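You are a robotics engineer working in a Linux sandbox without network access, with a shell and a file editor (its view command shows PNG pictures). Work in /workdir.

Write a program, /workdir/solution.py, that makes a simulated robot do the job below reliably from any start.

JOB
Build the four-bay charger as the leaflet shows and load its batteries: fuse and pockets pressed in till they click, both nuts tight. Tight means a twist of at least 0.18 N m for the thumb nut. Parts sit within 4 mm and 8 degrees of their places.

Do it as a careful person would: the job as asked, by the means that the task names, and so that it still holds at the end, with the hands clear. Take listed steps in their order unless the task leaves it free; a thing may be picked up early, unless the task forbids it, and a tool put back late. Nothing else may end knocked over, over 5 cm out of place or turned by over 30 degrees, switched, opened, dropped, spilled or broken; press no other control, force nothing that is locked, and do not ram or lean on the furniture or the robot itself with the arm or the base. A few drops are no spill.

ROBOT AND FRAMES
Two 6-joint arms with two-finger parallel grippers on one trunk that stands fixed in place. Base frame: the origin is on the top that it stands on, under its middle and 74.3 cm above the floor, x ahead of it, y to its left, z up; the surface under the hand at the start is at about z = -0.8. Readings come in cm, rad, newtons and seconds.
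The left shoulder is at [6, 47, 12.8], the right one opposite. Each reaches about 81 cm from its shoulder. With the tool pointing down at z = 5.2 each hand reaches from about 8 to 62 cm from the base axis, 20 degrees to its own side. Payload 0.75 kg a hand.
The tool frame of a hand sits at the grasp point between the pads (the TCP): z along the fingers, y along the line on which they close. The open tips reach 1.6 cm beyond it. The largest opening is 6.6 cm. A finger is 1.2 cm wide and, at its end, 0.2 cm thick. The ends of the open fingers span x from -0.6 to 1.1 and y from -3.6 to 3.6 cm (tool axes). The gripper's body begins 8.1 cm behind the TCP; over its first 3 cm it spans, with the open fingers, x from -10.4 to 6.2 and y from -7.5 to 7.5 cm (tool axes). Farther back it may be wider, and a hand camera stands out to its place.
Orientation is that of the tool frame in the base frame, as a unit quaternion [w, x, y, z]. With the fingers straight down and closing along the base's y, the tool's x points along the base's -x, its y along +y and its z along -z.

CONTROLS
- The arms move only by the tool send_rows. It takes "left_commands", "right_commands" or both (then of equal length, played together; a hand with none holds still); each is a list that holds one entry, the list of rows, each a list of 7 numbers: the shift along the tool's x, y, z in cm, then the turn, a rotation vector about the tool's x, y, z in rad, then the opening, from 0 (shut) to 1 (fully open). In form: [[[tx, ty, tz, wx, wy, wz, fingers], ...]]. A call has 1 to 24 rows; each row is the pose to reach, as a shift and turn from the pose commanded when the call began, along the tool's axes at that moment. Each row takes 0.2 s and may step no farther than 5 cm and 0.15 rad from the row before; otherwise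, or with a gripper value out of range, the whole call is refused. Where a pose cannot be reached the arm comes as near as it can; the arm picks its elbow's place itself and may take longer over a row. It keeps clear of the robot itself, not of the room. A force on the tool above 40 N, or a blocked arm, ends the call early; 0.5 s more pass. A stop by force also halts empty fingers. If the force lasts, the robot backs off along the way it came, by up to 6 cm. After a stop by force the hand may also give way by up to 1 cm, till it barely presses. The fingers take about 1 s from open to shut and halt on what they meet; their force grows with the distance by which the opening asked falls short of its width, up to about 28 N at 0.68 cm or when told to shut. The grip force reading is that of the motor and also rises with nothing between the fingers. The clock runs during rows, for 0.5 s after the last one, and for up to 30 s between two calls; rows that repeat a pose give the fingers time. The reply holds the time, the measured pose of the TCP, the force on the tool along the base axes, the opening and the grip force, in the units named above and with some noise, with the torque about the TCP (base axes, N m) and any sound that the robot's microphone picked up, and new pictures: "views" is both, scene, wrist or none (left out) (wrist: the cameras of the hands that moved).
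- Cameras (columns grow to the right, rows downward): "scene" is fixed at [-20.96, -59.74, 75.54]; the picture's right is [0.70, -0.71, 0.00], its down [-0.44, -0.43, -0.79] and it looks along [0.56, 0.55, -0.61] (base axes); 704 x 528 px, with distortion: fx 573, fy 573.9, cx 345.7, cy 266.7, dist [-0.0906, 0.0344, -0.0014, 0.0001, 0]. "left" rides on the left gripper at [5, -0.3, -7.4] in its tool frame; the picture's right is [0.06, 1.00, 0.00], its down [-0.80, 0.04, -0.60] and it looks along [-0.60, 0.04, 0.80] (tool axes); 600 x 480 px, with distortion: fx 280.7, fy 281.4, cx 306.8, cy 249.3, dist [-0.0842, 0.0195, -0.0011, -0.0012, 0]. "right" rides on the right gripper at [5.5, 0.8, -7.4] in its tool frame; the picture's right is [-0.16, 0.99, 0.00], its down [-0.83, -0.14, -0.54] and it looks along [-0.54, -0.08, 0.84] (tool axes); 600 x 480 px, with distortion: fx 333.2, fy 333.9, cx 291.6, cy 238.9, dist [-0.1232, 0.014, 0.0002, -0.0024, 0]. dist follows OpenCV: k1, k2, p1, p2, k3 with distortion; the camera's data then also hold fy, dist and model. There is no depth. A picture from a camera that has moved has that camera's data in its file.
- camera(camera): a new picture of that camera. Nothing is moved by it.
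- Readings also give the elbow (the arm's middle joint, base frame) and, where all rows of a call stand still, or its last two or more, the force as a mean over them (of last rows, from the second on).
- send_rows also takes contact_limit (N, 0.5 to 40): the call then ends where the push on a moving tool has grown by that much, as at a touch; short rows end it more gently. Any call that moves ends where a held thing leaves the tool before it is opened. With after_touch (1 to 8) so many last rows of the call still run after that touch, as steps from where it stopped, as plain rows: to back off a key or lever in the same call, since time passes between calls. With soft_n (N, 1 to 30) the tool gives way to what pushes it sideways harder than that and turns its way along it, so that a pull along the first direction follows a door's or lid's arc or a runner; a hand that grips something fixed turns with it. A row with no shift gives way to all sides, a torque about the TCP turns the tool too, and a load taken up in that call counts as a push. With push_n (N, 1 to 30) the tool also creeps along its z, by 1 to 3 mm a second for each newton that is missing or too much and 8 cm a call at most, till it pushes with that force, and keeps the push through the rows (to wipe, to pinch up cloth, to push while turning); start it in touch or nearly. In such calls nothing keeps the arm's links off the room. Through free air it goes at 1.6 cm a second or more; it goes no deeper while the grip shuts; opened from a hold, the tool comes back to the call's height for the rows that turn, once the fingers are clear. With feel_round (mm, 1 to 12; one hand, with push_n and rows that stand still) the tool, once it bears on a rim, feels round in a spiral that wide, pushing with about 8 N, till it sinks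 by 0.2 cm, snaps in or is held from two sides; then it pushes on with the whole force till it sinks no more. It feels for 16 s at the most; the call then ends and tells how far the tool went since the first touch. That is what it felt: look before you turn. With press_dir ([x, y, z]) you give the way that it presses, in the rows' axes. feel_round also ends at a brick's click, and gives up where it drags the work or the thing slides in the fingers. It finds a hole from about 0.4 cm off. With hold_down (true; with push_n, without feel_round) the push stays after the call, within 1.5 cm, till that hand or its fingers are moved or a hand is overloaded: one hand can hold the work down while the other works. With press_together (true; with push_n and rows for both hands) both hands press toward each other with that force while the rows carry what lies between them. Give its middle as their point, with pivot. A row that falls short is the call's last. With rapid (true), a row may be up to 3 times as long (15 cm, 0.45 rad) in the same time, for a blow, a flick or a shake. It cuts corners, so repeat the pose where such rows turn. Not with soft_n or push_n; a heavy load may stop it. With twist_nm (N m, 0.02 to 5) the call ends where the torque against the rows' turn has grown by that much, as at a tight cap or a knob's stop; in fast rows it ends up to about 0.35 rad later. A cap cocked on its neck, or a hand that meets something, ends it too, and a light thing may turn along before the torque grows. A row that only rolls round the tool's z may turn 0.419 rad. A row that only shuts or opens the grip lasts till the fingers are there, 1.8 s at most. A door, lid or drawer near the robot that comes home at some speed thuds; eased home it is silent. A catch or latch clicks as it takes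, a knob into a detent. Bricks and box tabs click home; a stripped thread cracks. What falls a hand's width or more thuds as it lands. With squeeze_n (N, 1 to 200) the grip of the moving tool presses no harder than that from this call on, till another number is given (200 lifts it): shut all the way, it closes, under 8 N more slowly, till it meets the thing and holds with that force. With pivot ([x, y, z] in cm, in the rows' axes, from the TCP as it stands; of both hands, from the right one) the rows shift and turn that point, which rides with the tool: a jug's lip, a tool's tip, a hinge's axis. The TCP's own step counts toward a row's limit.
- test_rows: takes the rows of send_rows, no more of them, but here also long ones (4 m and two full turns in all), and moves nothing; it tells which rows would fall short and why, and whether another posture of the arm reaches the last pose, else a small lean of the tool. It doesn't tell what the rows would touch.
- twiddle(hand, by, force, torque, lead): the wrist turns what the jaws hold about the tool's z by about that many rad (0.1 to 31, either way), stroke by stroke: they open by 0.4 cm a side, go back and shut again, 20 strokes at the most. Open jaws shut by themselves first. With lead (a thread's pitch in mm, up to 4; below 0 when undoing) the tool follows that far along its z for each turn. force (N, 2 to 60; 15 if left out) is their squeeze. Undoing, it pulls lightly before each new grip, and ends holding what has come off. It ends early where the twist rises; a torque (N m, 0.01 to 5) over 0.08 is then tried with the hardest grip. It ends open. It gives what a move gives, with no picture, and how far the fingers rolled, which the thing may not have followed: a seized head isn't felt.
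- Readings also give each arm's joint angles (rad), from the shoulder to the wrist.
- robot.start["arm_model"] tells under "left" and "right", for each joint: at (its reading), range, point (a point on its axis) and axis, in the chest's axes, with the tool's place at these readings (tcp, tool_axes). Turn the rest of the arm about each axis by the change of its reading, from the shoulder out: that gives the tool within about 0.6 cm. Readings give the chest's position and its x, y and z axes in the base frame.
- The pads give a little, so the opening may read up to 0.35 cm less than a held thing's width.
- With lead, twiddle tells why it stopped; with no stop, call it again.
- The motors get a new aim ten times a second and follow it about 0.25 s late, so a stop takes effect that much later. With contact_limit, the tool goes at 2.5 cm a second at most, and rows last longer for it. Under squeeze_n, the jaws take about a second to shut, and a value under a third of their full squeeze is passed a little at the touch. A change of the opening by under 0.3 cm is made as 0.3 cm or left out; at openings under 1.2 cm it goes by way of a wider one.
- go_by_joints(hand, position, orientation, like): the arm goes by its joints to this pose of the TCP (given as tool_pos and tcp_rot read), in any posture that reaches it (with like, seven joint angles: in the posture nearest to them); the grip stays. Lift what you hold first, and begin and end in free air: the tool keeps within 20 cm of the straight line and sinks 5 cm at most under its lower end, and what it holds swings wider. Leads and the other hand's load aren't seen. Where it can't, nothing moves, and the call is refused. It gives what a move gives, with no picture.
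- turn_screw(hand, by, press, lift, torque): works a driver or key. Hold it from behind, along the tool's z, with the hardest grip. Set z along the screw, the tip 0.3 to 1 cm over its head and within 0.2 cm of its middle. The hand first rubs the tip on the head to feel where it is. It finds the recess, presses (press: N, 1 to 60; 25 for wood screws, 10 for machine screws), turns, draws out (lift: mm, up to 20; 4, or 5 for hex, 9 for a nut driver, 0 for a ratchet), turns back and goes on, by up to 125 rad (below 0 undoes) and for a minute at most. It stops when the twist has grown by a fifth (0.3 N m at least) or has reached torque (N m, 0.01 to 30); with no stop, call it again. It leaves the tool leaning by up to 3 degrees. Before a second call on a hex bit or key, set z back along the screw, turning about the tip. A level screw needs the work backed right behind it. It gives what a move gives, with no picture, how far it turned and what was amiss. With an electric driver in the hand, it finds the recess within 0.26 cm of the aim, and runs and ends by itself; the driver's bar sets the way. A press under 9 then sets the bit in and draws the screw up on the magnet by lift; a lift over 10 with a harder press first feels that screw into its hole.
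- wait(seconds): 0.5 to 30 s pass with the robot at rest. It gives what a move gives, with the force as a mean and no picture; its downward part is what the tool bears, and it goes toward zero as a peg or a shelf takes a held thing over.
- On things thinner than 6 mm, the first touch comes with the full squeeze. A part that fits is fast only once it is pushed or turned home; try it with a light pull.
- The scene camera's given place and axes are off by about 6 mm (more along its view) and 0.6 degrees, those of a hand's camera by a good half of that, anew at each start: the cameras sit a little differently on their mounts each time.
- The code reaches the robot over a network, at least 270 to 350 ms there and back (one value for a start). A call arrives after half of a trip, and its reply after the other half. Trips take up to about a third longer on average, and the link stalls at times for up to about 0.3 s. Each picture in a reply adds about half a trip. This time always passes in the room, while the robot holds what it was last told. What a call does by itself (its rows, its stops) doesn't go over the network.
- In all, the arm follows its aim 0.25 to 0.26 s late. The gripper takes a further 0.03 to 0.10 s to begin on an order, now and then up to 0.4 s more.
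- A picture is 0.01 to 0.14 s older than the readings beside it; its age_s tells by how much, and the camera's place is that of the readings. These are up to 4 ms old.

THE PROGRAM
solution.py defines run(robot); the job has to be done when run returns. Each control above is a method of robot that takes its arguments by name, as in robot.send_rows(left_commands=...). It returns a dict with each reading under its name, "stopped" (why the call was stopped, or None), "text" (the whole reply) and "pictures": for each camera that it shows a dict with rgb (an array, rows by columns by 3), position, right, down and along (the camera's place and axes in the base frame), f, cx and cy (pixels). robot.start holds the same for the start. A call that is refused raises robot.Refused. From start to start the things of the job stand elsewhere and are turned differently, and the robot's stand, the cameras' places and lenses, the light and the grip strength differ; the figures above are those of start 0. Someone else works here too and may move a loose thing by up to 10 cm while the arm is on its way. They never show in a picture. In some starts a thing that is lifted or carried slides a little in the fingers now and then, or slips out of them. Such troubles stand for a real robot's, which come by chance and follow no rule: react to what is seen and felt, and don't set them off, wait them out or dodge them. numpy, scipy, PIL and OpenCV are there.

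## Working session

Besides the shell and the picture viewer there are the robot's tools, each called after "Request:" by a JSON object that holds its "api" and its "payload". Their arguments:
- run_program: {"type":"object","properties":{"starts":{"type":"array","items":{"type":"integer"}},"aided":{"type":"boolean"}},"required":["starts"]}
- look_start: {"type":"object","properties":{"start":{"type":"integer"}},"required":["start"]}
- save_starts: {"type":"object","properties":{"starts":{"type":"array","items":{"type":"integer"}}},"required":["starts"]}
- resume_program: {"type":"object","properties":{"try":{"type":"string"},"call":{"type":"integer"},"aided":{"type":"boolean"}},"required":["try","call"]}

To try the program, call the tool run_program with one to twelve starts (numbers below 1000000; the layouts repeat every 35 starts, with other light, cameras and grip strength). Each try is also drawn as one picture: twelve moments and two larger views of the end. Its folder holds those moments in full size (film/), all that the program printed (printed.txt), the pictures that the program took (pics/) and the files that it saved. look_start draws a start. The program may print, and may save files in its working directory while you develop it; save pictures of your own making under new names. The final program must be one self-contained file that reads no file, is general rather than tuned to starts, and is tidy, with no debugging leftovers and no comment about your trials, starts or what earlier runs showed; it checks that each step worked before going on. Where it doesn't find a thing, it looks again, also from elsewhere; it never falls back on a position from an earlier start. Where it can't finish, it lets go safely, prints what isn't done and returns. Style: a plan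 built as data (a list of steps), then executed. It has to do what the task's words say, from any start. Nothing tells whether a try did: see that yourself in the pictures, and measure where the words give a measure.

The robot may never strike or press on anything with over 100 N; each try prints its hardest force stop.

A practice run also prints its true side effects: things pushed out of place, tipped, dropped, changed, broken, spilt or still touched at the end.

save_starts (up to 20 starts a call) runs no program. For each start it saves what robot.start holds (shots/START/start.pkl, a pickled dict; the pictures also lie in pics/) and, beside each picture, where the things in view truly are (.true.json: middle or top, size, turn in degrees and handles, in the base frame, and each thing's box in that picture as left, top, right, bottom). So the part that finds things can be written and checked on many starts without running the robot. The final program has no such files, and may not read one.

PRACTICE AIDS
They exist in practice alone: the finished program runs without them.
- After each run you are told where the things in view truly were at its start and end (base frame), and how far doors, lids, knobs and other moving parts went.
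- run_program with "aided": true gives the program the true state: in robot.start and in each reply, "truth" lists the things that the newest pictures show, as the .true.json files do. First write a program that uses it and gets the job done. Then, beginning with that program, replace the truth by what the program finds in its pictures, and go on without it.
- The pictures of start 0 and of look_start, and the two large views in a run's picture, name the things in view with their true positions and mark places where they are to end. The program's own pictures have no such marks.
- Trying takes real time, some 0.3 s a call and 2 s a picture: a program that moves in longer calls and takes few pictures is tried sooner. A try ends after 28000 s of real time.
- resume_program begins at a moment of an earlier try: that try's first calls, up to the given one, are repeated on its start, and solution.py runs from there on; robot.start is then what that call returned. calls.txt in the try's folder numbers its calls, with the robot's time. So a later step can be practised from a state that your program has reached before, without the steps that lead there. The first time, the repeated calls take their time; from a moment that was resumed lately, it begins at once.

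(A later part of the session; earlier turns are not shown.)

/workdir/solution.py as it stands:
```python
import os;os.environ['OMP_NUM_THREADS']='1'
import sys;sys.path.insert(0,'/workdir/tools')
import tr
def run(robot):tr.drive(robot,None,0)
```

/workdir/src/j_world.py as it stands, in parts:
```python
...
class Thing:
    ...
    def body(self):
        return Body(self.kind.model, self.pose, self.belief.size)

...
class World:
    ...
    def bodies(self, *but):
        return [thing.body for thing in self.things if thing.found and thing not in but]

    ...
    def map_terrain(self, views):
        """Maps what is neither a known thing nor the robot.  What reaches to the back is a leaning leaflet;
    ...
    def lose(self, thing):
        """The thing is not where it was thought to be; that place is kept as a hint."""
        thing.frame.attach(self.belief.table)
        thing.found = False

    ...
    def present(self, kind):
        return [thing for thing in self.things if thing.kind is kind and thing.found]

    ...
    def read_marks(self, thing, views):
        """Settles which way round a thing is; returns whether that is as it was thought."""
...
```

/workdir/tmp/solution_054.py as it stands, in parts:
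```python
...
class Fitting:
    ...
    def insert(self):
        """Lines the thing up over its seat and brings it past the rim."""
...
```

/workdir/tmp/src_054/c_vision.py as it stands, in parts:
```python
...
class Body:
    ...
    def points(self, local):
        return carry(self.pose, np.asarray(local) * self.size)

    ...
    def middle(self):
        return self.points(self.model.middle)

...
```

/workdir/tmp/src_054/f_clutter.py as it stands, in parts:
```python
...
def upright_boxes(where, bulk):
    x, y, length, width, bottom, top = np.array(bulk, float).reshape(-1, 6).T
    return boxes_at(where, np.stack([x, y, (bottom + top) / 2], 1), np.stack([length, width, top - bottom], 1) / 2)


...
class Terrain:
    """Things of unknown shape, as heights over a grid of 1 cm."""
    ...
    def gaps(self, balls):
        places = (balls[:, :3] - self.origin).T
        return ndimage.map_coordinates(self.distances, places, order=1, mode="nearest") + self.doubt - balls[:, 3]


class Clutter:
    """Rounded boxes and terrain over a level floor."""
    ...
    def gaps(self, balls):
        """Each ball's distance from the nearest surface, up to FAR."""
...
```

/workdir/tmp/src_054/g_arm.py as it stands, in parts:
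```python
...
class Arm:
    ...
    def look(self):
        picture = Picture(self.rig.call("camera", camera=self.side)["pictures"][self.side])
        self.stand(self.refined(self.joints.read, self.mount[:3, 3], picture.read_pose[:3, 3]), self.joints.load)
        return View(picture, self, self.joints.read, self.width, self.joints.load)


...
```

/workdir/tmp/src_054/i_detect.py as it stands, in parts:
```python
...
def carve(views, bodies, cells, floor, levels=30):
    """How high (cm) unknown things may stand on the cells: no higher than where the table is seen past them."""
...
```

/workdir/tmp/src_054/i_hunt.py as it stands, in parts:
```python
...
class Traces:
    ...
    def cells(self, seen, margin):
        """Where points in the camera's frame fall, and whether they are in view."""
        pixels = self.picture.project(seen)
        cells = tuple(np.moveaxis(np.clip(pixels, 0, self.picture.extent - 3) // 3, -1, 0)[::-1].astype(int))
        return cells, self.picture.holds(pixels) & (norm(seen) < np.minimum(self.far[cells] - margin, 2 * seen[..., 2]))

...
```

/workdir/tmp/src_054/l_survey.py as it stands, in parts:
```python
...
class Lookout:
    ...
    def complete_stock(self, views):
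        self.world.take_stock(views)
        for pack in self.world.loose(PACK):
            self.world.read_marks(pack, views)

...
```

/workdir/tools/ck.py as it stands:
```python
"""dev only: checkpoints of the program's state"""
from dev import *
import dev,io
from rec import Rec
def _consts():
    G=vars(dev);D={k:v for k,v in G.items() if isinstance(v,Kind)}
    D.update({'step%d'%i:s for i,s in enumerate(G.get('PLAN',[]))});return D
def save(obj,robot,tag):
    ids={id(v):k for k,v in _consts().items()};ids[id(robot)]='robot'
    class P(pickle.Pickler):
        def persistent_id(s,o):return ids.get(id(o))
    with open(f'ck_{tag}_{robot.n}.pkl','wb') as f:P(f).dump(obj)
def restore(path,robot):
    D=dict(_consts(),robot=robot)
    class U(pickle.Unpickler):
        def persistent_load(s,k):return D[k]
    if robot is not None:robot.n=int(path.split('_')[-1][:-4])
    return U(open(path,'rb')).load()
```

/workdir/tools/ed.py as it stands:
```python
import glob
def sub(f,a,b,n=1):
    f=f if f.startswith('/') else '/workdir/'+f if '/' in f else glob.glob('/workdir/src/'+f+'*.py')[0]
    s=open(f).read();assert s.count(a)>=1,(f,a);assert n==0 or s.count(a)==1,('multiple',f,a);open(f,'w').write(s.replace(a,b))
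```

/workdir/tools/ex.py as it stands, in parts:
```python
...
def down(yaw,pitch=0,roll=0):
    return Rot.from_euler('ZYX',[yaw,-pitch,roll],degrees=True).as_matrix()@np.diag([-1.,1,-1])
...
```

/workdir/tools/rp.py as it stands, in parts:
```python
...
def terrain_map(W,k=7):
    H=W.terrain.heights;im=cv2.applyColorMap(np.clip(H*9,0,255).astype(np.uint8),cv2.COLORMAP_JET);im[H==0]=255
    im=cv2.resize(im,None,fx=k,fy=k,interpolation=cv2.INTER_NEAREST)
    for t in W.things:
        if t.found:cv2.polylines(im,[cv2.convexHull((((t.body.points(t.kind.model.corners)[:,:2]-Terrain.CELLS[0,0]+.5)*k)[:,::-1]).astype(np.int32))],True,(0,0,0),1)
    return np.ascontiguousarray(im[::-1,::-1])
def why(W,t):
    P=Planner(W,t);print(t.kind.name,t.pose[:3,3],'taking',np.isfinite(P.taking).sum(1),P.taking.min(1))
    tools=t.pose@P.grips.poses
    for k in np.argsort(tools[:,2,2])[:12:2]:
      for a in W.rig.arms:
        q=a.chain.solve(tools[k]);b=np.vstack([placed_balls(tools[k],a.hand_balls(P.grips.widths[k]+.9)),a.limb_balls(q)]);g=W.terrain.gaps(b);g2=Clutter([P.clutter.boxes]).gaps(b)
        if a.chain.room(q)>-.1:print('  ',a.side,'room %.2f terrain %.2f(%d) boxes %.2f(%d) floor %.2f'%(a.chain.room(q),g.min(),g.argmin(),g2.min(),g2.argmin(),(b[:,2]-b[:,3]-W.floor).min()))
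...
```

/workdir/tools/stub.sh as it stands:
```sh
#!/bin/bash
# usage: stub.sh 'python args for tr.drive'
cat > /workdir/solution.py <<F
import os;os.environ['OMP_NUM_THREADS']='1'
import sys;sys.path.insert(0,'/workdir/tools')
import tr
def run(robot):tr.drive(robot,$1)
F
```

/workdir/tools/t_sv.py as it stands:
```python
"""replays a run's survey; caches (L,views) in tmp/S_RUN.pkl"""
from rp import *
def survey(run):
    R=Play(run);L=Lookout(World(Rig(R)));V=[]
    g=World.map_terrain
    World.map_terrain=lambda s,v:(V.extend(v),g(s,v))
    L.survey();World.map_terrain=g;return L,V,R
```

View /workdir/tmp/a.png

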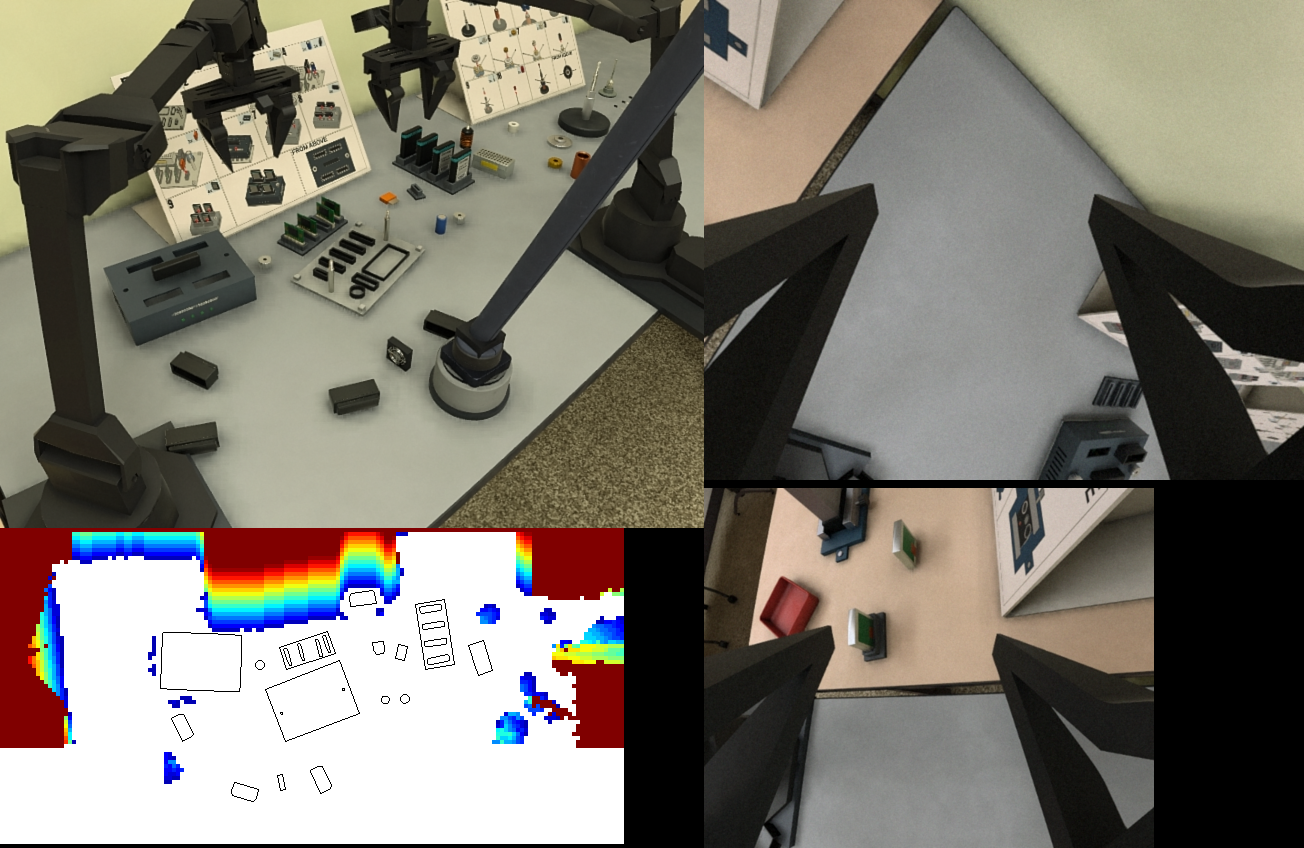

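```bash
cd /workdir/tools; cat > /tmp/t.py <<'F'
from x import *
class R0:pass
for run in sorted(os.listdir('/workdir/runs')):
    if run[:3] not in('050','052','053','055'):continue
    L,k=restore(glob.glob('/workdir/runs/%s/ck_0_*.pkl'%run)[0],R0());H=L.world.terrain.heights
    ys=Terrain.CELLS[0,:,1];d=np.cumprod(H[::-1]>0,0).sum(0)[np.abs(ys)<58]
    far=max(L.world.things,key=lambda t:t.found and t.body.points(t.kind.shell)[:,0].max())
    print(run,int(run[9:])%35,73-np.percentile(d,[0,5,10,25]).round(),far.kind.name,far.body.points(far.kind.shell)[:,0].max().round(),'y',*[g(t.body.middle[1] for t in L.world.things if t.found).round() for g in(min,max)])
F
OMP_NUM_THREADS=1 python3 - < /tmp/t.py
```

```text
050_start108 3 [72. 72. 72. 72.] pack rack 57.0 y -29.0 43.0
050_start75 5 [72. 72. 72. 72.] cover 60.0 y -36.0 40.0
050_start77 7 [72. 72. 72. 72.] fan 50.0 y -24.0 56.0
050_start81 11 [72. 72. 72. 72.] card rack 53.0 y -33.0 36.0
050_start82 12 [70. 69. 67. 65.] cover 48.0 y -35.0 43.0
050_start83 13 [72. 72. 72. 72.] cover 59.0 y -41.0 37.0
050_start84 14 [72. 72. 72. 72.] pack rack 61.0 y -40.0 32.0
050_start85 15 [72. 72. 72. 72.] cover 64.0 y -47.0 20.0
050_start86 16 [72. 72. 72. 72.] cover 55.0 y -34.0 32.0
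050_start87 17 [72. 72. 72. 72.] fuse 59.0 y -44.0 36.0
050_start88 18 [72. 72. 72. 69.] cover 58.0 y -36.0 37.0
050_start89 19 [71. 70. 70. 69.] cover 50.0 y -39.0 34.0
052_start105 0 [72. 72. 72. 72.] nut 57.0 y -16.0 59.0
052_start106 1 [72. 72. 72. 72.] nut 58.0 y -36.0 40.0
053_start107 2 [72. 72. 72. 72.] capacitor 56.0 y -48.0 33.0
053_start109 4 [71. 71. 71. 70.] capacitor 55.0 y -32.0 38.0
053_start110 5 [72. 72. 72. 72.] cover 60.0 y -36.0 40.0
053_start111 6 [72. 71. 71. 70.] cover 62.0 y -14.0 65.0
053_start112 7 [72. 72. 72. 67.] fan 50.0 y -24.0 56.0
053_start113 8 [72. 72. 72. 72.] card rack 53.0 y -45.0 30.0
053_start114 9 [72. 72. 72. 71.] cover 50.0 y -42.0 36.0
053_start115 10 [72. 72. 72. 72.] cover 53.0 y -31.0 36.0
053_start116 11 [72. 72. 72. 71.] card rack 53.0 y -33.0 36.0
053_start117 12 [67. 66. 66. 65.] cover 48.0 y -35.0 43.0
053_start118 13 [72. 72. 72. 72.] cover 59.0 y -41.0 38.0
053_start119 14 [72. 72. 72. 72.] pack rack 61.0 y -40.0 32.0
055_start22 22 [72. 72. 72. 71.] pocket 57.0 y -45.0 30.0
055_start23 23 [72. 72. 71. 69.] cover 59.0 y -50.0 27.0
055_start30 30 [72. 72. 72. 72.] cover 54.0 y -52.0 22.0
055_start57 22 [72. 72. 72. 71.] pack rack 55.0 y -45.0 67.0
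055_start92 22 [72. 72. 72. 71.] pocket 57.0 y -45.0 30.0
```

```bash
cd /workdir/tools; cat > /tmp/t.py <<'F'
from ed import sub
sub('j_','''        heights[-1] = 40
''','''        wall = -1 - behind[-1, np.abs(cells[0, :, 1]) < 58].min()
        heights[wall:] = heights[(np.abs(cells[..., 1]) > 66) & (heights > 28)] = Terrain.TOP
''')
sub('j_','''What reaches to the back is a leaning leaflet;
        what seems tall close to the robot is where the cameras could not look past."""''','''What reaches to the back is a leaning leaflet or
        the wall; what seems tall close to the robot is where the cameras could not look past."""''')
sub('f_','''    doubt = 0.0    # cm by''','''    TOP = 45       # what is this high counts as a wall
    doubt = 0.0    # cm by''')
sub('f_','np.arange(45) >=','np.arange(self.TOP) >=')
F
python3 - < /tmp/t.py; cat > /tmp/t.py <<'F'
from t_sv import *
M=[]
for run,kind in(('055_start23',FUSE),('055_start30',NUT),('055_start57',POCKET)):
    L,V,R=survey(run);W=L.world
    print([t.kind.name for t in W.things if not t.found],[t.body.middle[:2].round() for t in W.present(kind)])
    if kind is not POCKET:why(W,min(W.present(kind),key=lambda t:t.body.middle[1]))
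    M.append(terrain_map(W,4))
cv2.imwrite('/workdir/tmp/a.png',np.vstack([np.hstack(M[:2]),np.hstack([M[2],0*M[2]])]))
F
OMP_NUM_THREADS=1 python3 - < /tmp/t.py
```

```text
[] [array([ 27., -50.])]
fuse [ 28.   -48.69   0.22] taking [0 0] [inf inf]
   right room 0.47 terrain -1.10(59) boxes 2.19(64) floor -0.21
   right room 0.29 terrain -1.28(58) boxes 1.60(48) floor 0.39
   right room 0.50 terrain -1.00(54) boxes 1.08(26) floor 0.38
   right room 0.31 terrain -0.84(26) boxes 0.93(51) floor 0.08
   right room 0.48 terrain -1.94(54) boxes 1.56(26) floor -0.21
   right room 0.31 terrain -0.84(26) boxes 0.86(51) floor -0.22
[] [array([ 18., -46.]), array([ 43., -33.])]
nut [ 18.05 -46.06  -0.73] taking [0 0] [inf inf]
   right room 0.23 terrain 1.95(48) boxes -0.84(53) floor 0.64
   right room 0.23 terrain 2.57(50) boxes -1.36(58) floor 0.64
   right room 0.23 terrain 3.86(60) boxes -1.85(54) floor 0.65
   right room 0.24 terrain 2.59(50) boxes -1.25(26) floor 1.01
   right room 0.24 terrain 4.21(60) boxes -1.64(54) floor 1.02
   right room 0.24 terrain 1.98(48) boxes -0.84(53) floor 1.01
[] [array([ 6., 14.]), array([23., 30.]), array([10., -5.]), array([12., 35.])]
```

View /workdir/tmp/a.png

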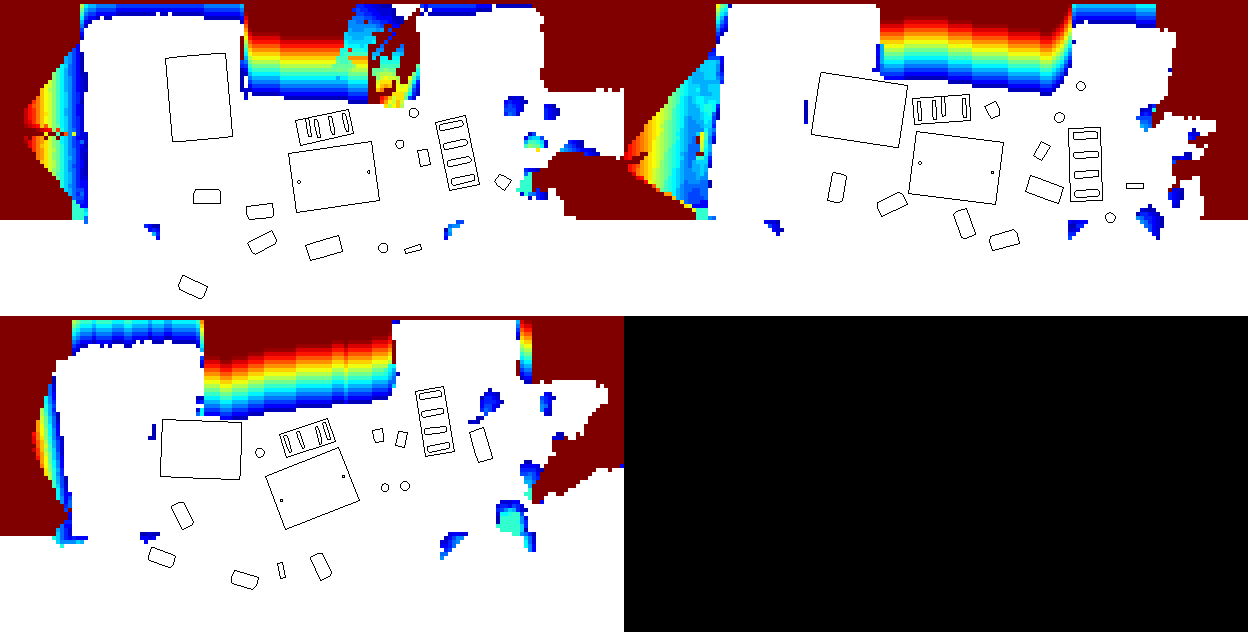

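```bash
cd /workdir/tools; cat > /tmp/t.py <<'F'
from ed import sub
sub('b_','''TRUNK = [''','''SPACER = [(-5.0, 0, 30.6, 20.6, -1, 0)]                          # under a foot, too thin to be in the way
TRUNK = [''')
sub('j_','''        self.terrain = None
        stands =''','''        self.terrain, self.glances = None, 0
        stands =''')
sub('j_','''                                 for stand in stands for k in range(4)])
''','''                                 for stand in stands for k in range(4)])
        self.footprints = Clutter([self.feet] + [upright_boxes(stand, SPACER) for stand in stands])
''')
sub('j_','''        heights = carve(views, self.bodies(), cells, self.floor) - 1.5
''','''        looks, clears = self.glances = self.glances + carve(views, self.bodies(), cells, self.floor)
        heights = np.cumprod(clears <= 0.2 * looks, -1).sum(-1) - 1.5
''')
sub('j_','(Clutter([self.feet]).gaps(ground) < 2.5)','(self.footprints.gaps(ground) < 2.5)')
sub('j_','''        self.terrain = Terrain(heights, self.floor)
''','''        self.terrain = Terrain(np.minimum(heights, self.terrain.heights) if self.terrain else heights, self.floor)
''')
sub('j_','''"""Maps what is neither a known thing nor the robot.  What reaches to the back is a leaning leaflet or
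        the wall; what seems tall close to the robot is where the cameras could not look past."""''','''"""Maps what is neither a known thing nor the robot, as high as the table is not seen past it; further views
        wear the map down.  What reaches to the back is a leaning leaflet or the wall; what seems tall close to the
        robot is where the cameras could not look."""''')
sub('i_d','''"""How high (cm) unknown things may stand on the cells: no higher than where the table is seen past them."""''','''"""For each cm above the cells: how many of the views look there, and how many see that it is empty."""''')
sub('i_d','''    return np.cumprod(clears <= 0.2 * looks, -1).sum(-1)''','''    return np.array([looks, clears], np.float32)''')
sub('l_','''            world.read_marks(thing, seen)
''','''            world.read_marks(thing, seen)
        world.map_terrain(seen)
''')
sub('l_','''                self.world.lose(part)
        self.complete_stock(views)
''','''                self.world.lose(part)
        self.complete_stock(views)
        self.world.map_terrain(views)
''')
F
python3 - < /tmp/t.py; cat > /tmp/t.py <<'F'
from t_sv import *
L,V,R=survey('055_start57');W=L.world
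H=W.terrain.heights.copy();a=terrain_map(W,4);t=time.process_time();W.map_terrain(V[3:10]);print(time.process_time()-t,(H-W.terrain.heights>1).sum())
print('spacer corner',H[18:27,112:122].max(),H[18:27,38:48].max())
F
OMP_NUM_THREADS=1 python3 - < /tmp/t.py; awk 'length>120{print FILENAME":"FNR": "length}' ../src/*.py
```

```text
0.42726564000000167 37
spacer corner 0.0 0.0
```

```bash
cd /workdir/tools; cat > /tmp/t.py <<'F'
from ed import sub
sub('l_','range(-54, 8, 4)','range(-58, 8, 4)')
F
python3 - < /tmp/t.py; ./stub.sh "None,99,0.08" && (cd /tmp && OMP_NUM_THREADS=1 python3 -c "import sys;sys.path.insert(0,'/workdir/tools');import tr;print('ok')") && cp -r ../src ../tmp/src_056
```

```text
ok
```

Request:
{"api": "run_program", "payload": {"starts": [55,56,57,58,59,60,61,62,63,64,65,66], "aided": true}}

```text
start 55: the program ran to its end; ended at 3058 s after 1443 calls; force stops 0; side effects: none; picture: runs/056_start55/film.png
truly, at the start (base frame, cm): charger chassis middle [13.6, 5.0, 3.1], turned -86.0 degrees; power supply middle [30.1, 12.4, 1.2], turned 61.0 degrees; circuit card middle [40.3, 15.4, 2.1], turned 117.0 degrees; circuit card middle [41.9, 12.3, 2.1], turned 117.0 degrees; circuit card middle [43.1, 10.3, 2.1], turned 116.0 degrees; circuit card middle [44.8, 7.3, 2.1], turned 117.0 degrees; cooling fan middle [35.1, -7.1, 1.5], turned 67.0 degrees; capacitor middle [20.4, -8.6, 1.3], turned -67.0 degrees; charger cover middle [38.4, 30.5, 3.3], turned -83.0 degrees; training pack middle [23.1, -30.1, 3.7], turned 100.0 degrees; training pack middle [27.5, -29.3, 3.7], turned 100.0 degrees; training pack middle [31.8, -28.6, 3.7], turned 100.0 degrees; training pack middle [36.1, -27.8, 3.7], turned 100.0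 degrees; fuse middle [26.4, 0.6, 0.0], turned 107.0 degrees; thumb nut middle [44.0, -22.5, 0.4], turned -8.0 degrees; thumb nut middle [42.1, -5.3, 0.4], turned -30.0 degrees
truly, at the end (base frame, cm): charger chassis middle [13.5, 4.9, 3.1], turned -87.0 degrees; charger cover middle [13.6, 4.9, 4.0], turned 93.0 degrees; training pack middle [17.8, 9.1, 9.3], turned -86.0 degrees; training pack middle [8.9, 8.5, 9.3], turned -86.0 degrees; training pack middle [18.3, 1.2, 9.3], turned -87.0 degrees; training pack middle [9.4, 0.8, 9.3], turned -86.0 degrees; thumb nut middle [13.0, 13.3, 6.2], turned -63.0 degrees; thumb nut middle [14.0, -3.5, 6.2], turned -55.0 degrees; battery pocket middle [18.3, 1.3, 6.3], turned -86.0 degrees; battery pocket middle [9.3, 0.7, 6.3], turned 94.0 degrees; battery pocket middle [17.8, 9.1, 6.3], turned 93.0 degrees; battery pocket middle [8.9, 8.5, 6.3], turned -87.0 degrees; cross hub middle [33.4, -44.4, 0.5], turned -129.0 degrees; loading coil middle [41.4, -41.0, 2.0], turned 57.0 degrees; knurled collar middle [40.0, -47.5, 0.3], turned 67.0 degrees; copper sleeve middle [26.2, -60.0, 2.2], turned -51.0 degrees
166 The card: it slipped in the fingers.
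213 The card: no grip brings it to its seat.
373 The power supply: it slipped in the fingers.
779 The nut: it slipped in the fingers.
1126 The pocket: it came down on the rim.
1299 The pack: it slipped in the fingers.
DONE
cpu 445

start 56: the program ran to its end; ended at 2352 s after 1208 calls; force stops 0; side effects: none; picture: runs/056_start56/film.png
truly, at the start (base frame, cm): charger chassis middle [31.7, -11.9, 3.5], turned -96.0 degrees; power supply middle [15.9, -3.0, 1.6], turned 65.0 degrees; circuit card middle [48.8, -1.9, 2.4], turned 88.0 degrees; circuit card middle [49.3, -4.0, 2.4], turned 84.0 degrees; circuit card middle [48.6, -8.7, 2.4], turned 88.0 degrees; circuit card middle [48.5, -10.8, 2.4], turned -93.0 degrees; cooling fan middle [28.4, 7.3, 1.9], turned 136.0 degrees; capacitor middle [44.2, -20.8, 1.6], turned 61.0 degrees; charger cover middle [46.5, 15.4, 3.6], turned -95.0 degrees; training pack middle [18.7, -43.8, 4.0], turned 100.0 degrees; training pack middle [22.9, -43.0, 4.0], turned 100.0 degrees; training pack middle [27.2, -42.3, 4.0], turned 100.0 degrees; training pack middle [31.5, -41.6, 4.0], turned 100.0 degrees; fuse middle [10.9, -12.1, 0.4], turned -67.0 degrees; thumb nut middle [32.6, 6.9, 0.7], turned 179.0 degrees; thumb nut middle [46.8, -26.9, 0.7], turned -138.0 degrees
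truly, at the end (base frame, cm): charger chassis middle [31.0, -12.3, 3.5], turned -96.0 degrees; charger cover middle [31.0, -12.4, 4.4], turned -96.0 degrees; training pack middle [26.3, -15.7, 9.5], turned -96.0 degrees; training pack middle [35.1, -16.7, 9.5], turned -96.0 degrees; training pack middle [27.1, -8.0, 9.5], turned -96.0 degrees; training pack middle [35.9, -8.9, 9.5], turned -95.0 degrees; thumb nut middle [30.1, -20.6, 6.5], turned -8.0 degrees; thumb nut middle [31.8, -4.0, 6.5], turned 60.0 degrees; battery pocket middle [35.0, -16.7, 6.6], turned -96.0 degrees; battery pocket middle [26.2, -15.8, 6.6], turned 84.0 degrees; battery pocket middle [35.9, -9.0, 6.6], turned 84.0 degrees; battery pocket middle [27.0, -8.1, 6.6], turned 84.0 degrees; battery holder middle [25.1, -42.7, 1.0], turned 10.0 degrees; knurled collar middle [31.2, -54.5, 0.7], turned 41.0 degrees; fuse holder middle [32.6, -30.7, 0.8], turned -120.0 degrees; loading coil middle [41.4, -59.5, 2.5], turned 116.0 degrees
DONE
cpu 191

start 57: the program ran to its end; ended at 2542 s after 1240 calls; force stops 0; side effects: none; picture: runs/056_start57/film.png
truly, at the start (base frame, cm): charger chassis middle [29.3, -2.7, 2.6], turned 111.0 degrees; power supply middle [40.0, -44.9, 0.7], turned 17.0 degrees; circuit card middle [40.5, 3.4, 1.6], turned 108.0 degrees; circuit card middle [41.5, 0.1, 1.6], turned 108.0 degrees; circuit card middle [42.6, -4.4, 1.6], turned 103.0 degrees; circuit card middle [43.6, -6.3, 1.6], turned -73.0 degrees; cooling fan middle [9.0, 5.2, 1.0], turned 100.0 degrees; capacitor middle [29.5, -20.8, 0.8], turned -44.0 degrees; charger cover middle [39.4, 25.0, 2.7], turned -93.0 degrees; training pack middle [39.5, -34.4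, 3.2], turned -79.0 degrees; training pack middle [43.8, -33.8, 3.2], turned -84.0 degrees; training pack middle [48.1, -33.1, 3.2], turned 99.0 degrees; training pack middle [52.4, -32.5, 3.2], turned 99.0 degrees; fuse middle [42.5, -19.4, -0.5], turned -172.0 degrees; thumb nut middle [38.4, 10.3, -0.1], turned -39.0 degrees; thumb nut middle [29.9, -25.8, -0.1], turned -158.0 degrees
truly, at the end (base frame, cm): charger chassis middle [29.1, -2.8, 2.6], turned 110.0 degrees; charger cover middle [29.1, -2.8, 3.5], turned -70.0 degrees; training pack middle [26.2, -8.0, 8.6], turned 110.0 degrees; training pack middle [34.6, -5.0, 8.6], turned 110.0 degrees; training pack middle [23.6, -0.8, 8.6], turned 110.0 degrees; training pack middle [32.0, 2.3, 8.6], turned 109.0 degrees; thumb nut middle [26.3, 5.0, 5.6], turned 119.0 degrees; thumb nut middle [31.9, -10.6, 5.6], turned -81.0 degrees; battery pocket middle [26.3, -8.0, 5.7], turned -70.0 degrees; battery pocket middle [23.7, -0.7, 5.7], turned -70.0 degrees; battery pocket middle [32.0, 2.3, 5.7], turned -71.0 degrees; battery pocket middle [34.6, -5.0, 5.7], turned 110.0 degrees; copper sleeve middle [28.1, -58.6, 1.7], turned -110.0 degrees; knurled collar middle [33.6, -57.6, -0.2], turned 130.0 degrees; cross hub middle [21.8, -52.7, 0.0], turned -41.0 degrees; loading coil middle [50.6, -47.3, 1.7], turned 105.0 degrees
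574 The nut: it is not where it was.
602 The nut: it slipped in the fingers.
DONE
cpu 321

start 58: the program ran to its end; ended at 2346 s after 1198 calls; force stops 0; side effects: none; picture: runs/056_start58/film.png
truly, at the start (base frame, cm): charger chassis middle [28.8, -8.1, 3.6], turned -82.0 degrees; power supply middle [11.0, -5.6, 1.6], turned 105.0 degrees; circuit card middle [41.2, -2.0, 2.5], turned 98.0 degrees; circuit card middle [41.0, -4.1, 2.5], turned 102.0 degrees; circuit card middle [41.7, -7.7, 2.5], turned 102.0 degrees; circuit card middle [42.4, -11.2, 2.5], turned 103.0 degrees; cooling fan middle [10.5, -27.7, 1.9], turned -164.0 degrees; capacitor middle [36.9, -24.7, 1.7], turned 12.0 degrees; charger cover middle [49.2, 25.4, 3.8], turned 4.0 degrees; training pack middle [27.7, -40.4, 4.2], turned 101.0 degrees; training pack middle [32.2, -39.5, 4.2], turned 101.0 degrees; training pack middle [36.7, -38.6, 4.2], turned 101.0 degrees; training pack middle [41.2, -37.7, 4.2], turned 101.0 degrees; fuse middle [27.2, -50.2, 0.4], turned 56.0 degrees; thumb nut middle [44.6, -28.3, 0.7], turned -95.0 degrees; thumb nut middle [11.0, -20.3, 0.7], turned 172.0 degrees
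truly, at the end (base frame, cm): charger chassis middle [28.5, -8.4, 3.6], turned -82.0 degrees; charger cover middle [28.5, -8.5, 4.6], turned -82.0 degrees; training pack middle [23.1, -5.2, 10.0], turned -82.0 degrees; training pack middle [32.5, -3.9, 10.0], turned -82.0 degrees; training pack middle [33.6, -11.9, 10.0], turned -82.0 degrees; training pack middle [24.3, -13.2, 10.0], turned -82.0 degrees; thumb nut middle [29.7, -17.1, 6.8], turned -13.0 degrees; thumb nut middle [27.2, 0.3, 6.8], turned -120.0 degrees; battery pocket middle [32.5, -3.8, 6.9], turned 98.0 degrees; battery pocket middle [23.2, -5.1, 6.9], turned -82.0 degrees; battery pocket middle [33.7, -11.9, 6.9], turned 98.0 degrees; battery pocket middle [24.4, -13.2, 6.9], turned 98.0 degrees; battery holder middle [34.5, -39.1, 1.0], turned 11.0 degrees; loading coil middle [46.2, -53.4, 2.5], turned 147.0 degrees; fuse holder middle [33.4, -30.7, 0.8], turned -79.0 degrees; knurled collar middle [37.2, -58.5, 0.7], turned 144.0 degrees
768 The pocket: it slipped in the fingers.
DONE
cpu 193

start 59: the program ran to its end; ended at 2288 s after 1143 calls; force stops 0; side effects: none; picture: runs/056_start59/film.png
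truly, at the start (base frame, cm): charger chassis middle [32.3, -9.1, 3.6], turned -102.0 degrees; power supply middle [26.6, 10.9, 1.6], turned -137.0 degrees; circuit card middle [47.1, -2.0, 2.5], turned 82.0 degrees; circuit card middle [46.7, -7.2, 2.5], turned 76.0 degrees; circuit card middle [46.1, -9.3, 2.5], turned 81.0 degrees; circuit card middle [45.6, -13.0, 2.5], turned -98.0 degrees; cooling fan middle [28.3, -22.7, 1.9], turned -83.0 degrees; capacitor middle [42.9, -16.7, 1.6], turned -132.0 degrees; charger cover middle [43.7, 29.4, 3.8], turned -103.0 degrees; training pack middle [27.1, -36.4, 4.3], turned 97.0 degrees; training pack middle [31.8, -35.8, 4.3], turned 97.0 degrees; training pack middle [36.5, -35.2, 4.3], turned 97.0 degrees; training pack middle [41.2, -34.6, 4.3], turned -85.0 degrees; fuse middle [18.0, -7.1, 0.3], turned -111.0 degrees; thumb nut middle [46.8, -36.2, 0.6], turned -75.0 degrees; battery pocket middle [16.0, -17.0, 1.0], turned -90.0 degrees
truly, at the end (base frame, cm): charger chassis middle [32.3, -9.2, 3.6], turned -102.0 degrees; charger cover middle [32.3, -9.3, 4.6], turned 78.0 degrees; training pack middle [38.0, -6.1, 10.3], turned -102.0 degrees; training pack middle [28.4, -4.1, 10.3], turned -101.0 degrees; training pack middle [36.2, -14.4, 10.3], turned -102.0 degrees; training pack middle [26.7, -12.4, 10.3], turned -101.0 degrees; thumb nut middle [34.1, -0.3, 6.9], turned 34.0 degrees; thumb nut middle [30.4, -18.1, 6.9], turned -126.0 degrees; battery pocket middle [36.2, -14.4, 7.1], turned 78.0 degrees; battery pocket middle [28.4, -4.2, 7.1], turned 78.0 degrees; battery pocket middle [26.7, -12.5, 7.1], turned 78.0 degrees; knurled collar middle [34.0, -52.3, 0.5], turned 51.0 degrees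; battery holder middle [34.1, -35.5, 1.0], turned 7.0 degrees; cross hub middle [19.6, -53.9, 0.7], turned -35.0 degrees; loading coil middle [46.4, -57.2, 2.3], turned 102.0 degrees; fuse holder middle [34.7, -27.1, 0.8], turned -89.0 degrees
433 The nut: it slipped in the fingers.
1052 The pack: it slipped in the fingers.
DONE
cpu 240

start 60: the program ran to its end; ended at 2652 s after 1320 calls; force stops 0; side effects: none; picture: runs/056_start60/film.png
truly, at the start (base frame, cm): charger chassis middle [31.2, -4.7, 3.6], turned -88.0 degrees; power supply middle [27.7, -39.9, 1.6], turned -11.0 degrees; circuit card middle [44.5, 3.4, 2.5], turned 97.0 degrees; circuit card middle [44.9, -0.3, 2.5], turned 97.0 degrees; circuit card middle [45.2, -2.4, 2.5], turned 92.0 degrees; circuit card middle [46.5, -6.3, 2.5], turned 95.0 degrees; cooling fan middle [30.9, -46.4, 1.9], turned 177.0 degrees; capacitor middle [31.7, -19.9, 1.6], turned -95.0 degrees; charger cover middle [41.9, 35.4, 3.8], turned 12.0 degrees; training pack middle [40.4, -35.6, 4.3], turned 91.0 degrees; training pack middle [45.2, -35.5, 4.3], turned 91.0 degrees; training pack middle [50.0, -35.4, 4.3], turned 91.0 degrees; training pack middle [54.7, -35.2, 4.3], turned 91.0 degrees; fuse middle [39.0, -45.1, 0.3], turned 107.0 degrees; thumb nut middle [21.0, -27.8, 0.6], turned 74.0 degrees; thumb nut middle [28.1, -28.6, 0.6], turned -134.0 degrees
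truly, at the end (base frame, cm): charger chassis middle [31.1, -4.8, 3.6], turned -89.0 degrees; charger cover middle [31.1, -4.9, 4.6], turned -89.0 degrees; training pack middle [35.9, -0.5, 10.3], turned -88.0 degrees; training pack middle [26.2, -0.8, 10.3], turned -88.0 degrees; training pack middle [36.1, -9.1, 10.3], turned -88.0 degrees; training pack middle [26.5, -9.2, 10.3], turned -88.0 degrees; thumb nut middle [31.3, -13.9, 6.9], turned 138.0 degrees; thumb nut middle [30.9, 4.3, 6.9], turned -101.0 degrees; battery pocket middle [35.9, -0.5, 7.1], turned 92.0 degrees; battery pocket middle [26.2, -0.7, 7.1], turned 91.0 degrees; battery pocket middle [36.1, -9.0, 7.1], turned 92.0 degrees; battery pocket middle [26.4, -9.2, 7.1], turned 91.0 degrees; knurled collar middle [42.5, -51.8, 0.5], turned 66.0 degrees; loading coil middle [49.0, -49.9, 2.2], turned 103.0 degrees; cross hub middle [25.0, -58.2, 0.7], turned -70.0 degrees; battery holder middle [47.5, -35.4, 1.0], turned 1.0 degrees
256 The capacitor: it is not where it was.
509 The nut: it slipped in the fingers.
699 The nut: no grip brings it to its seat.
DONE
cpu 317

start 61: the program ran to its end; ended at 2719 s after 1274 calls; force stops 0; side effects: none; picture: runs/056_start61/film.png
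truly, at the start (base frame, cm): charger chassis middle [18.1, 2.1, 2.7], turned 101.0 degrees; power supply middle [0.2, -23.6, 0.8], turned -71.0 degrees; circuit card middle [33.5, -4.7, 1.6], turned 78.0 degrees; circuit card middle [32.7, -8.0, 1.6], turned 76.0 degrees; circuit card middle [32.0, -11.3, 1.6], turned 78.0 degrees; circuit card middle [31.2, -14.7, 1.6], turned 78.0 degrees; cooling fan middle [19.1, -11.2, 1.1], turned 95.0 degrees; capacitor middle [16.5, -20.1, 0.8], turned -120.0 degrees; charger cover middle [35.2, 24.7, 2.8], turned -85.0 degrees; training pack middle [24.7, -34.6, 3.2], turned 98.0 degrees; training pack middle [29.0, -33.9, 3.2], turned 98.0 degrees; training pack middle [33.3, -33.3, 3.2], turned 98.0 degrees; training pack middle [37.6, -32.7, 3.2], turned 98.0 degrees; fuse middle [44.2, -30.4, -0.4], turned -13.0 degrees; thumb nut middle [29.3, 5.0, -0.1], turned 20.0 degrees; thumb nut middle [40.7, -21.5, -0.1], turned -56.0 degrees
truly, at the end (base frame, cm): charger chassis middle [17.8, 2.0, 2.7], turned 101.0 degrees; charger cover middle [17.9, 2.1, 3.6], turned 100.0 degrees; training pack middle [12.8, 5.2, 8.7], turned 101.0 degrees; training pack middle [22.9, -0.9, 8.7], turned 101.0 degrees; training pack middle [14.2, -2.5, 8.7], turned 101.0 degrees; training pack middle [21.6, 6.8, 8.7], turned 101.0 degrees; thumb nut middle [16.3, 10.2, 5.7], turned -109.0 degrees; thumb nut middle [19.4, -6.2, 5.7], turned -34.0 degrees; battery pocket middle [14.2, -2.5, 5.8], turned 101.0 degrees; battery pocket middle [12.8, 5.1, 5.8], turned 101.0 degrees; battery pocket middle [21.6, 6.7, 5.8], turned -80.0 degrees; battery pocket middle [23.0, -0.9, 5.8], turned -79.0 degrees; loading coil middle [33.9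, -54.9, 1.8], turned 133.0 degrees; knurled collar middle [28.7, -47.3, -0.1], turned 59.0 degrees; battery holder middle [31.2, -33.6, 0.2], turned 8.0 degrees; insulator middle [38.5, -56.9, 0.1], turned -42.0 degrees
615 The nut: it is not where it was.
660 The nut: it slipped in the fingers.
DONE
cpu 315

start 62: the program ran to its end; ended at 2825 s after 1376 calls; force stops 0; side effects: none; picture: runs/056_start62/film.png
truly, at the start (base frame, cm): charger chassis middle [24.2, -11.3, 3.3], turned 77.0 degrees; power supply middle [52.2, -36.4, 1.3], turned 107.0 degrees; circuit card middle [41.0, 0.1, 2.2], turned 75.0 degrees; circuit card middle [39.6, -4.8, 2.2], turned 79.0 degrees; circuit card middle [38.1, -8.2, 2.2], turned 75.0 degrees; circuit card middle [38.1, -10.7, 2.2], turned 75.0 degrees; cooling fan middle [14.5, -30.3, 1.6], turned -85.0 degrees; capacitor middle [19.2, -25.4, 1.3], turned 81.0 degrees; charger cover middle [44.7, 23.4, 3.5], turned -82.0 degrees; training pack middle [26.5, -35.7, 4.0], turned 74.0 degrees; training pack middle [31.1, -37.1, 4.0], turned 74.0 degrees; training pack middle [35.7, -38.4, 4.0], turned 74.0 degrees; training pack middle [40.2, -39.8, 4.0], turned 74.0 degrees; fuse middle [29.2, -46.3, 0.0], turned -149.0 degrees; thumb nut middle [37.2, 8.3, 0.3], turned -81.0 degrees; thumb nut middle [47.9, -12.6, 0.3], turned -153.0 degrees
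truly, at the end (base frame, cm): charger chassis middle [24.1, -11.4, 3.3], turned 77.0 degrees; charger cover middle [24.1, -11.4, 4.3], turned -103.0 degrees; training pack middle [18.4, -14.4, 10.0], turned 78.0 degrees; training pack middle [27.8, -16.5, 10.0], turned 77.0 degrees; training pack middle [20.2, -6.1, 10.0], turned 77.0 degrees; training pack middle [29.6, -8.3, 10.0], turned 77.0 degrees; thumb nut middle [22.1, -20.3, 6.6], turned -2.0 degrees; thumb nut middle [26.1, -2.5, 6.6], turned -70.0 degrees; battery pocket middle [20.3, -6.1, 6.8], turned 77.0 degrees; battery pocket middle [27.9, -16.6, 6.8], turned -103.0 degrees; battery pocket middle [29.8, -8.3, 6.8], turned 77.0 degrees; battery pocket middle [18.4, -14.4, 6.8], turned 77.0 degrees; loading coil middle [38.4, -50.7, 2.1], turned 47.0 degrees; battery holder middle [33.4, -37.7, 0.6], turned -16.0 degrees; knurled collar middle [29.8, -52.1, 0.2], turned 66.0 degrees; cross hub middle [21.7, -58.6, 0.5], turned -78.0 degrees
343 The fuse: it slipped in the fingers.
361 The fuse: no grip brings it to its seat.
405 The fuse: the right arm does not get there.
413 The fuse: no grip brings it to its seat.
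DONE
cpu 305

start 63: the program ran to its end; ended at 2495 s after 1237 calls; force stops 0; side effects: none; picture: runs/056_start63/film.png
truly, at the start (base frame, cm): charger chassis middle [29.6, -3.0, 3.1], turned -90.0 degrees; power supply middle [28.9, 19.5, 0.9], turned 64.0 degrees; circuit card middle [43.4, -2.4, 1.9], turned 96.0 degrees; circuit card middle [44.0, -4.6, 1.9], turned 96.0 degrees; circuit card middle [44.4, -8.4, 1.9], turned 94.0 degrees; circuit card middle [44.7, -12.2, 1.9], turned 96.0 degrees; cooling fan middle [23.7, -36.7, 1.3], turned -163.0 degrees; capacitor middle [39.2, -48.2, 1.0], turned 68.0 degrees; charger cover middle [47.6, 36.1, 3.2], turned -48.0 degrees; training pack middle [32.7, -34.7, 3.7], turned 77.0 degrees; training pack middle [37.5, -35.7, 3.7], turned 77.0 degrees; training pack middle [42.3, -36.8, 3.7], turned 77.0 degrees; training pack middle [47.0, -37.9, 3.7], turned 77.0 degrees; fuse middle [34.0, -49.0, -0.4], turned -116.0 degrees; thumb nut middle [26.7, -18.5, 0.0], turned 25.0 degrees; thumb nut middle [18.8, -29.6, 0.0], turned -150.0 degrees
truly, at the end (base frame, cm): charger chassis middle [29.4, -3.1, 3.1], turned -91.0 degrees; charger cover middle [29.4, -3.1, 4.1], turned -91.0 degrees; training pack middle [34.4, 1.3, 9.9], turned -90.0 degrees; training pack middle [24.5, 1.3, 9.9], turned -91.0 degrees; training pack middle [34.3, -7.5, 9.9], turned -91.0 degrees; training pack middle [24.4, -7.3, 9.9], turned -91.0 degrees; thumb nut middle [29.5, 6.2, 6.4], turned -41.0 degrees; thumb nut middle [29.3, -12.4, 6.4], turned -169.0 degrees; battery pocket middle [24.3, -7.3, 6.6], turned 89.0 degrees; battery pocket middle [34.4, 1.2, 6.6], turned -91.0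 degrees; battery pocket middle [34.3, -7.5, 6.6], turned -91.0 degrees; battery pocket middle [24.5, 1.3, 6.6], turned 89.0 degrees; battery holder middle [39.9, -36.3, 0.3], turned -13.0 degrees; loading coil middle [46.5, -52.2, 1.6], turned 95.0 degrees; cross hub middle [27.4, -57.5, 0.0], turned -36.0 degrees; knurled collar middle [35.6, -58.2, -0.2], turned 105.0 degrees
615 The nut: it slipped in the fingers.
1032 The pocket: it is not where it was.
DONE
cpu 233

start 64: the program ran to its end; ended at 2717 s after 1338 calls; force stops 0; side effects: none; picture: runs/056_start64/film.png
truly, at the start (base frame, cm): charger chassis middle [25.8, 0.7, 3.0], turned -87.0 degrees; power supply middle [11.0, -17.9, 0.9], turned 118.0 degrees; circuit card middle [38.8, 7.1, 1.9], turned 89.0 degrees; circuit card middle [38.9, 3.3, 1.9], turned 91.0 degrees; circuit card middle [38.7, 1.2, 1.9], turned 92.0 degrees; circuit card middle [39.0, -4.1, 1.9], turned 91.0 degrees; cooling fan middle [38.8, -12.9, 1.2], turned -154.0 degrees; charger cover middle [35.7, 27.5, 3.2], turned -96.0 degrees; training pack middle [12.8, -33.6, 3.6], turned 104.0 degrees; training pack middle [17.5, -32.4, 3.6], turned 104.0 degrees; training pack middle [22.1, -31.2, 3.6], turned 104.0 degrees; training pack middle [26.7, -30.1, 3.6], turned 104.0 degrees; fuse middle [41.3, -26.7, -0.4], turned -107.0 degrees; thumb nut middle [33.8, -26.4, 0.0], turned -85.0 degrees; thumb nut middle [9.4, 7.6, 0.0], turned -171.0 degrees; battery pocket middle [22.0, 22.4, 0.4], turned -16.0 degrees
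truly, at the end (base frame, cm): charger chassis middle [25.7, 0.7, 3.0], turned -87.0 degrees; capacitor middle [4.0, -5.9, 0.2], turned -31.0 degrees; charger cover middle [25.6, 0.6, 4.0], turned 93.0 degrees; training pack middle [20.9, -3.8, 9.7], turned -87.0 degrees; training pack middle [30.4, 5.0, 9.7], turned -87.0 degrees; training pack middle [20.5, 4.7, 9.7], turned -87.0 degrees; training pack middle [30.7, -3.4, 9.7], turned -87.0 degrees; thumb nut middle [26.1, -8.4, 6.3], turned 167.0 degrees; thumb nut middle [25.3, 9.9, 6.3], turned 50.0 degrees; battery pocket middle [20.6, 4.7, 6.4], turned 93.0 degrees; battery pocket middle [21.0, -3.9, 6.4], turned -87.0 degrees; battery pocket middle [30.7, -3.4, 6.4], turned 93.0 degrees; battery pocket middle [30.3, 5.1, 6.4], turned -87.0 degrees; knurled collar middle [37.4, -45.3, -0.2], turned 93.0 degrees; cross hub middle [23.6, -46.4, 0.1], turned -61.0 degrees; loading coil middle [43.7, -45.1, 1.6], turned 149.0 degrees
151 The card: it came down on the rim.
309 The capacitor: it slipped in the fingers.
327 The capacitor: no grip brings it to its seat.
345 The capacitor: it cannot be dragged into the open.
345 The capacitor: no grip brings it to its seat.
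362 The capacitor: it cannot be dragged into the open.
362 The capacitor: no grip brings it to its seat.
REVIEW at step 5 the capacitor could not be fitted
433 One arm is not drawn in: the left arm finds no clear way.
465 The capacitor: no grip brings it to its seat.
465 One arm is not drawn in: the left arm finds no clear way.
481 The capacitor: no grip brings it to its seat.
481 The capacitor: it cannot be dragged into the open.
481 The capacitor: no grip brings it to its seat.
GAVE UP at step 5 the capacitor could not be fitted
570 The fuse: it is not where it was.
DONE
cpu 311

start 65: the program ran to its end; ended at 2452 s after 1445 calls; force stops 0; side effects: none; picture: runs/056_start65/film.png
truly, at the start (base frame, cm): charger chassis middle [30.8, -7.5, 3.3], turned -97.0 degrees; power supply middle [25.4, -29.5, 1.2], turned 71.0 degrees; circuit card middle [45.0, 1.9, 2.2], turned 94.0 degrees; circuit card middle [45.2, -1.9, 2.2], turned 94.0 degrees; circuit card middle [46.1, -4.2, 2.2], turned -87.0 degrees; circuit card middle [45.8, -9.4, 2.2], turned 94.0 degrees; cooling fan middle [26.4, -52.0, 1.5], turned -2.0 degrees; capacitor middle [51.2, -38.4, 1.3], turned 11.0 degrees; charger cover middle [45.2, 16.8, 3.5], turned -99.0 degrees; training pack middle [24.5, -40.1, 3.9], turned 92.0 degrees; training pack middle [29.3, -40.0, 3.9], turned -87.0 degrees; training pack middle [34.1, -39.8, 3.9], turned 92.0 degrees; training pack middle [38.9, -39.6, 3.9], turned 92.0 degrees; fuse middle [45.1, -16.5, -0.1], turned -155.0 degrees; thumb nut middle [43.4, -33.1, 0.3], turned 80.0 degrees; thumb nut middle [18.4, -45.9, 0.3], turned -101.0 degrees
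truly, at the end (base frame, cm): charger chassis middle [30.6, -7.6, 3.3], turned -97.0 degrees; charger cover middle [30.6, -7.7, 4.3], turned -97.0 degrees; training pack middle [34.9, -12.4, 10.0], turned -97.0 degrees; training pack middle [35.9, -4.1, 10.0], turned -97.0 degrees; training pack middle [26.2, -2.7, 10.0], turned -97.0 degrees; training pack middle [25.1, -11.2, 10.0], turned -98.0 degrees; thumb nut middle [31.8, 1.5, 6.6], turned 37.0 degrees; thumb nut middle [29.5, -16.7, 6.6], turned -66.0 degrees; battery pocket middle [26.3, -2.8, 6.8], turned 83.0 degrees; battery pocket middle [34.9, -12.5, 6.8], turned 83.0 degrees; battery pocket middle [25.2, -11.3, 6.8], turned -97.0 degrees; battery pocket middle [36.0, -4.0, 6.8], turned -97.0 degrees; battery holder middle [31.7, -39.9, 0.6], turned 2.0 degrees; loading coil middle [43.4, -55.5, 2.0], turned 95.0 degrees; fuse holder middle [35.1, -28.8, 0.4], turned -122.0 degrees; cross hub middle [16.5, -56.2, 0.4], turned -58.0 degrees
577 The nut: no grip brings it to its seat.
677 The nut: the right arm does not get there.
722 The nut: no grip brings it to its seat.
DONE
cpu 281

start 66: the program ran to its end; ended at 2334 s after 1157 calls; force stops 0; side effects: none; picture: runs/056_start66/film.png
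truly, at the start (base frame, cm): charger chassis middle [19.4, 2.4, 3.5], turned 2.0 degrees; power supply middle [18.1, -19.5, 1.4], turned -89.0 degrees; circuit card middle [43.6, 9.3, 2.4], turned 114.0 degrees; circuit card middle [45.1, 5.8, 2.4], turned 114.0 degrees; circuit card middle [46.6, 2.3, 2.4], turned 114.0 degrees; circuit card middle [48.1, -1.2, 2.4], turned 114.0 degrees; cooling fan middle [49.5, -22.1, 1.8], turned 162.0 degrees; capacitor middle [15.7, -10.3, 1.5], turned 92.0 degrees; charger cover middle [45.5, 37.5, 3.7], turned -7.0 degrees; training pack middle [29.8, -21.7, 4.2], turned 65.0 degrees; training pack middle [34.2, -23.7, 4.2], turned 65.0 degrees; training pack middle [38.6, -25.7, 4.2], turned 65.0 degrees; training pack middle [43.0, -27.8, 4.2], turned 65.0 degrees; fuse middle [36.1, 5.7, 0.1], turned 44.0 degrees; thumb nut middle [41.7, -7.6, 0.5], turned 125.0 degrees; thumb nut middle [26.4, -16.4, 0.5], turned 160.0 degrees
truly, at the end (base frame, cm): charger chassis middle [19.4, 2.4, 3.5], turned 2.0 degrees; charger cover middle [19.4, 2.4, 4.5], turned -178.0 degrees; training pack middle [15.1, -2.6, 10.3], turned 2.0 degrees; training pack middle [14.9, 7.2, 10.3], turned 2.0 degrees; training pack middle [23.9, -2.4, 10.3], turned 2.0 degrees; training pack middle [23.6, 7.5, 10.3], turned 1.0 degrees; thumb nut middle [28.6, 2.7, 6.9], turned 147.0 degrees; thumb nut middle [10.1, 2.1, 6.9], turned -102.0 degrees; battery pocket middle [23.8, -2.4, 7.0], turned -178.0 degrees; battery pocket middle [15.2, -2.7, 7.0], turned -178.0 degrees; battery pocket middle [23.5, 7.5, 7.0], turned 2.0 degrees; battery pocket middle [14.9, 7.2, 7.0], turned 2.0 degrees; cross hub middle [32.0, -41.6, 0.6], turned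 -74.0 degrees; knurled collar middle [36.6, -49.1, 0.3], turned 62.0 degrees; copper sleeve middle [31.3, -60.8, 2.2], turned -64.0 degrees; clamp disc middle [42.5, -52.9, 0.3], turned -114.0 degrees
DONE
cpu 228
```

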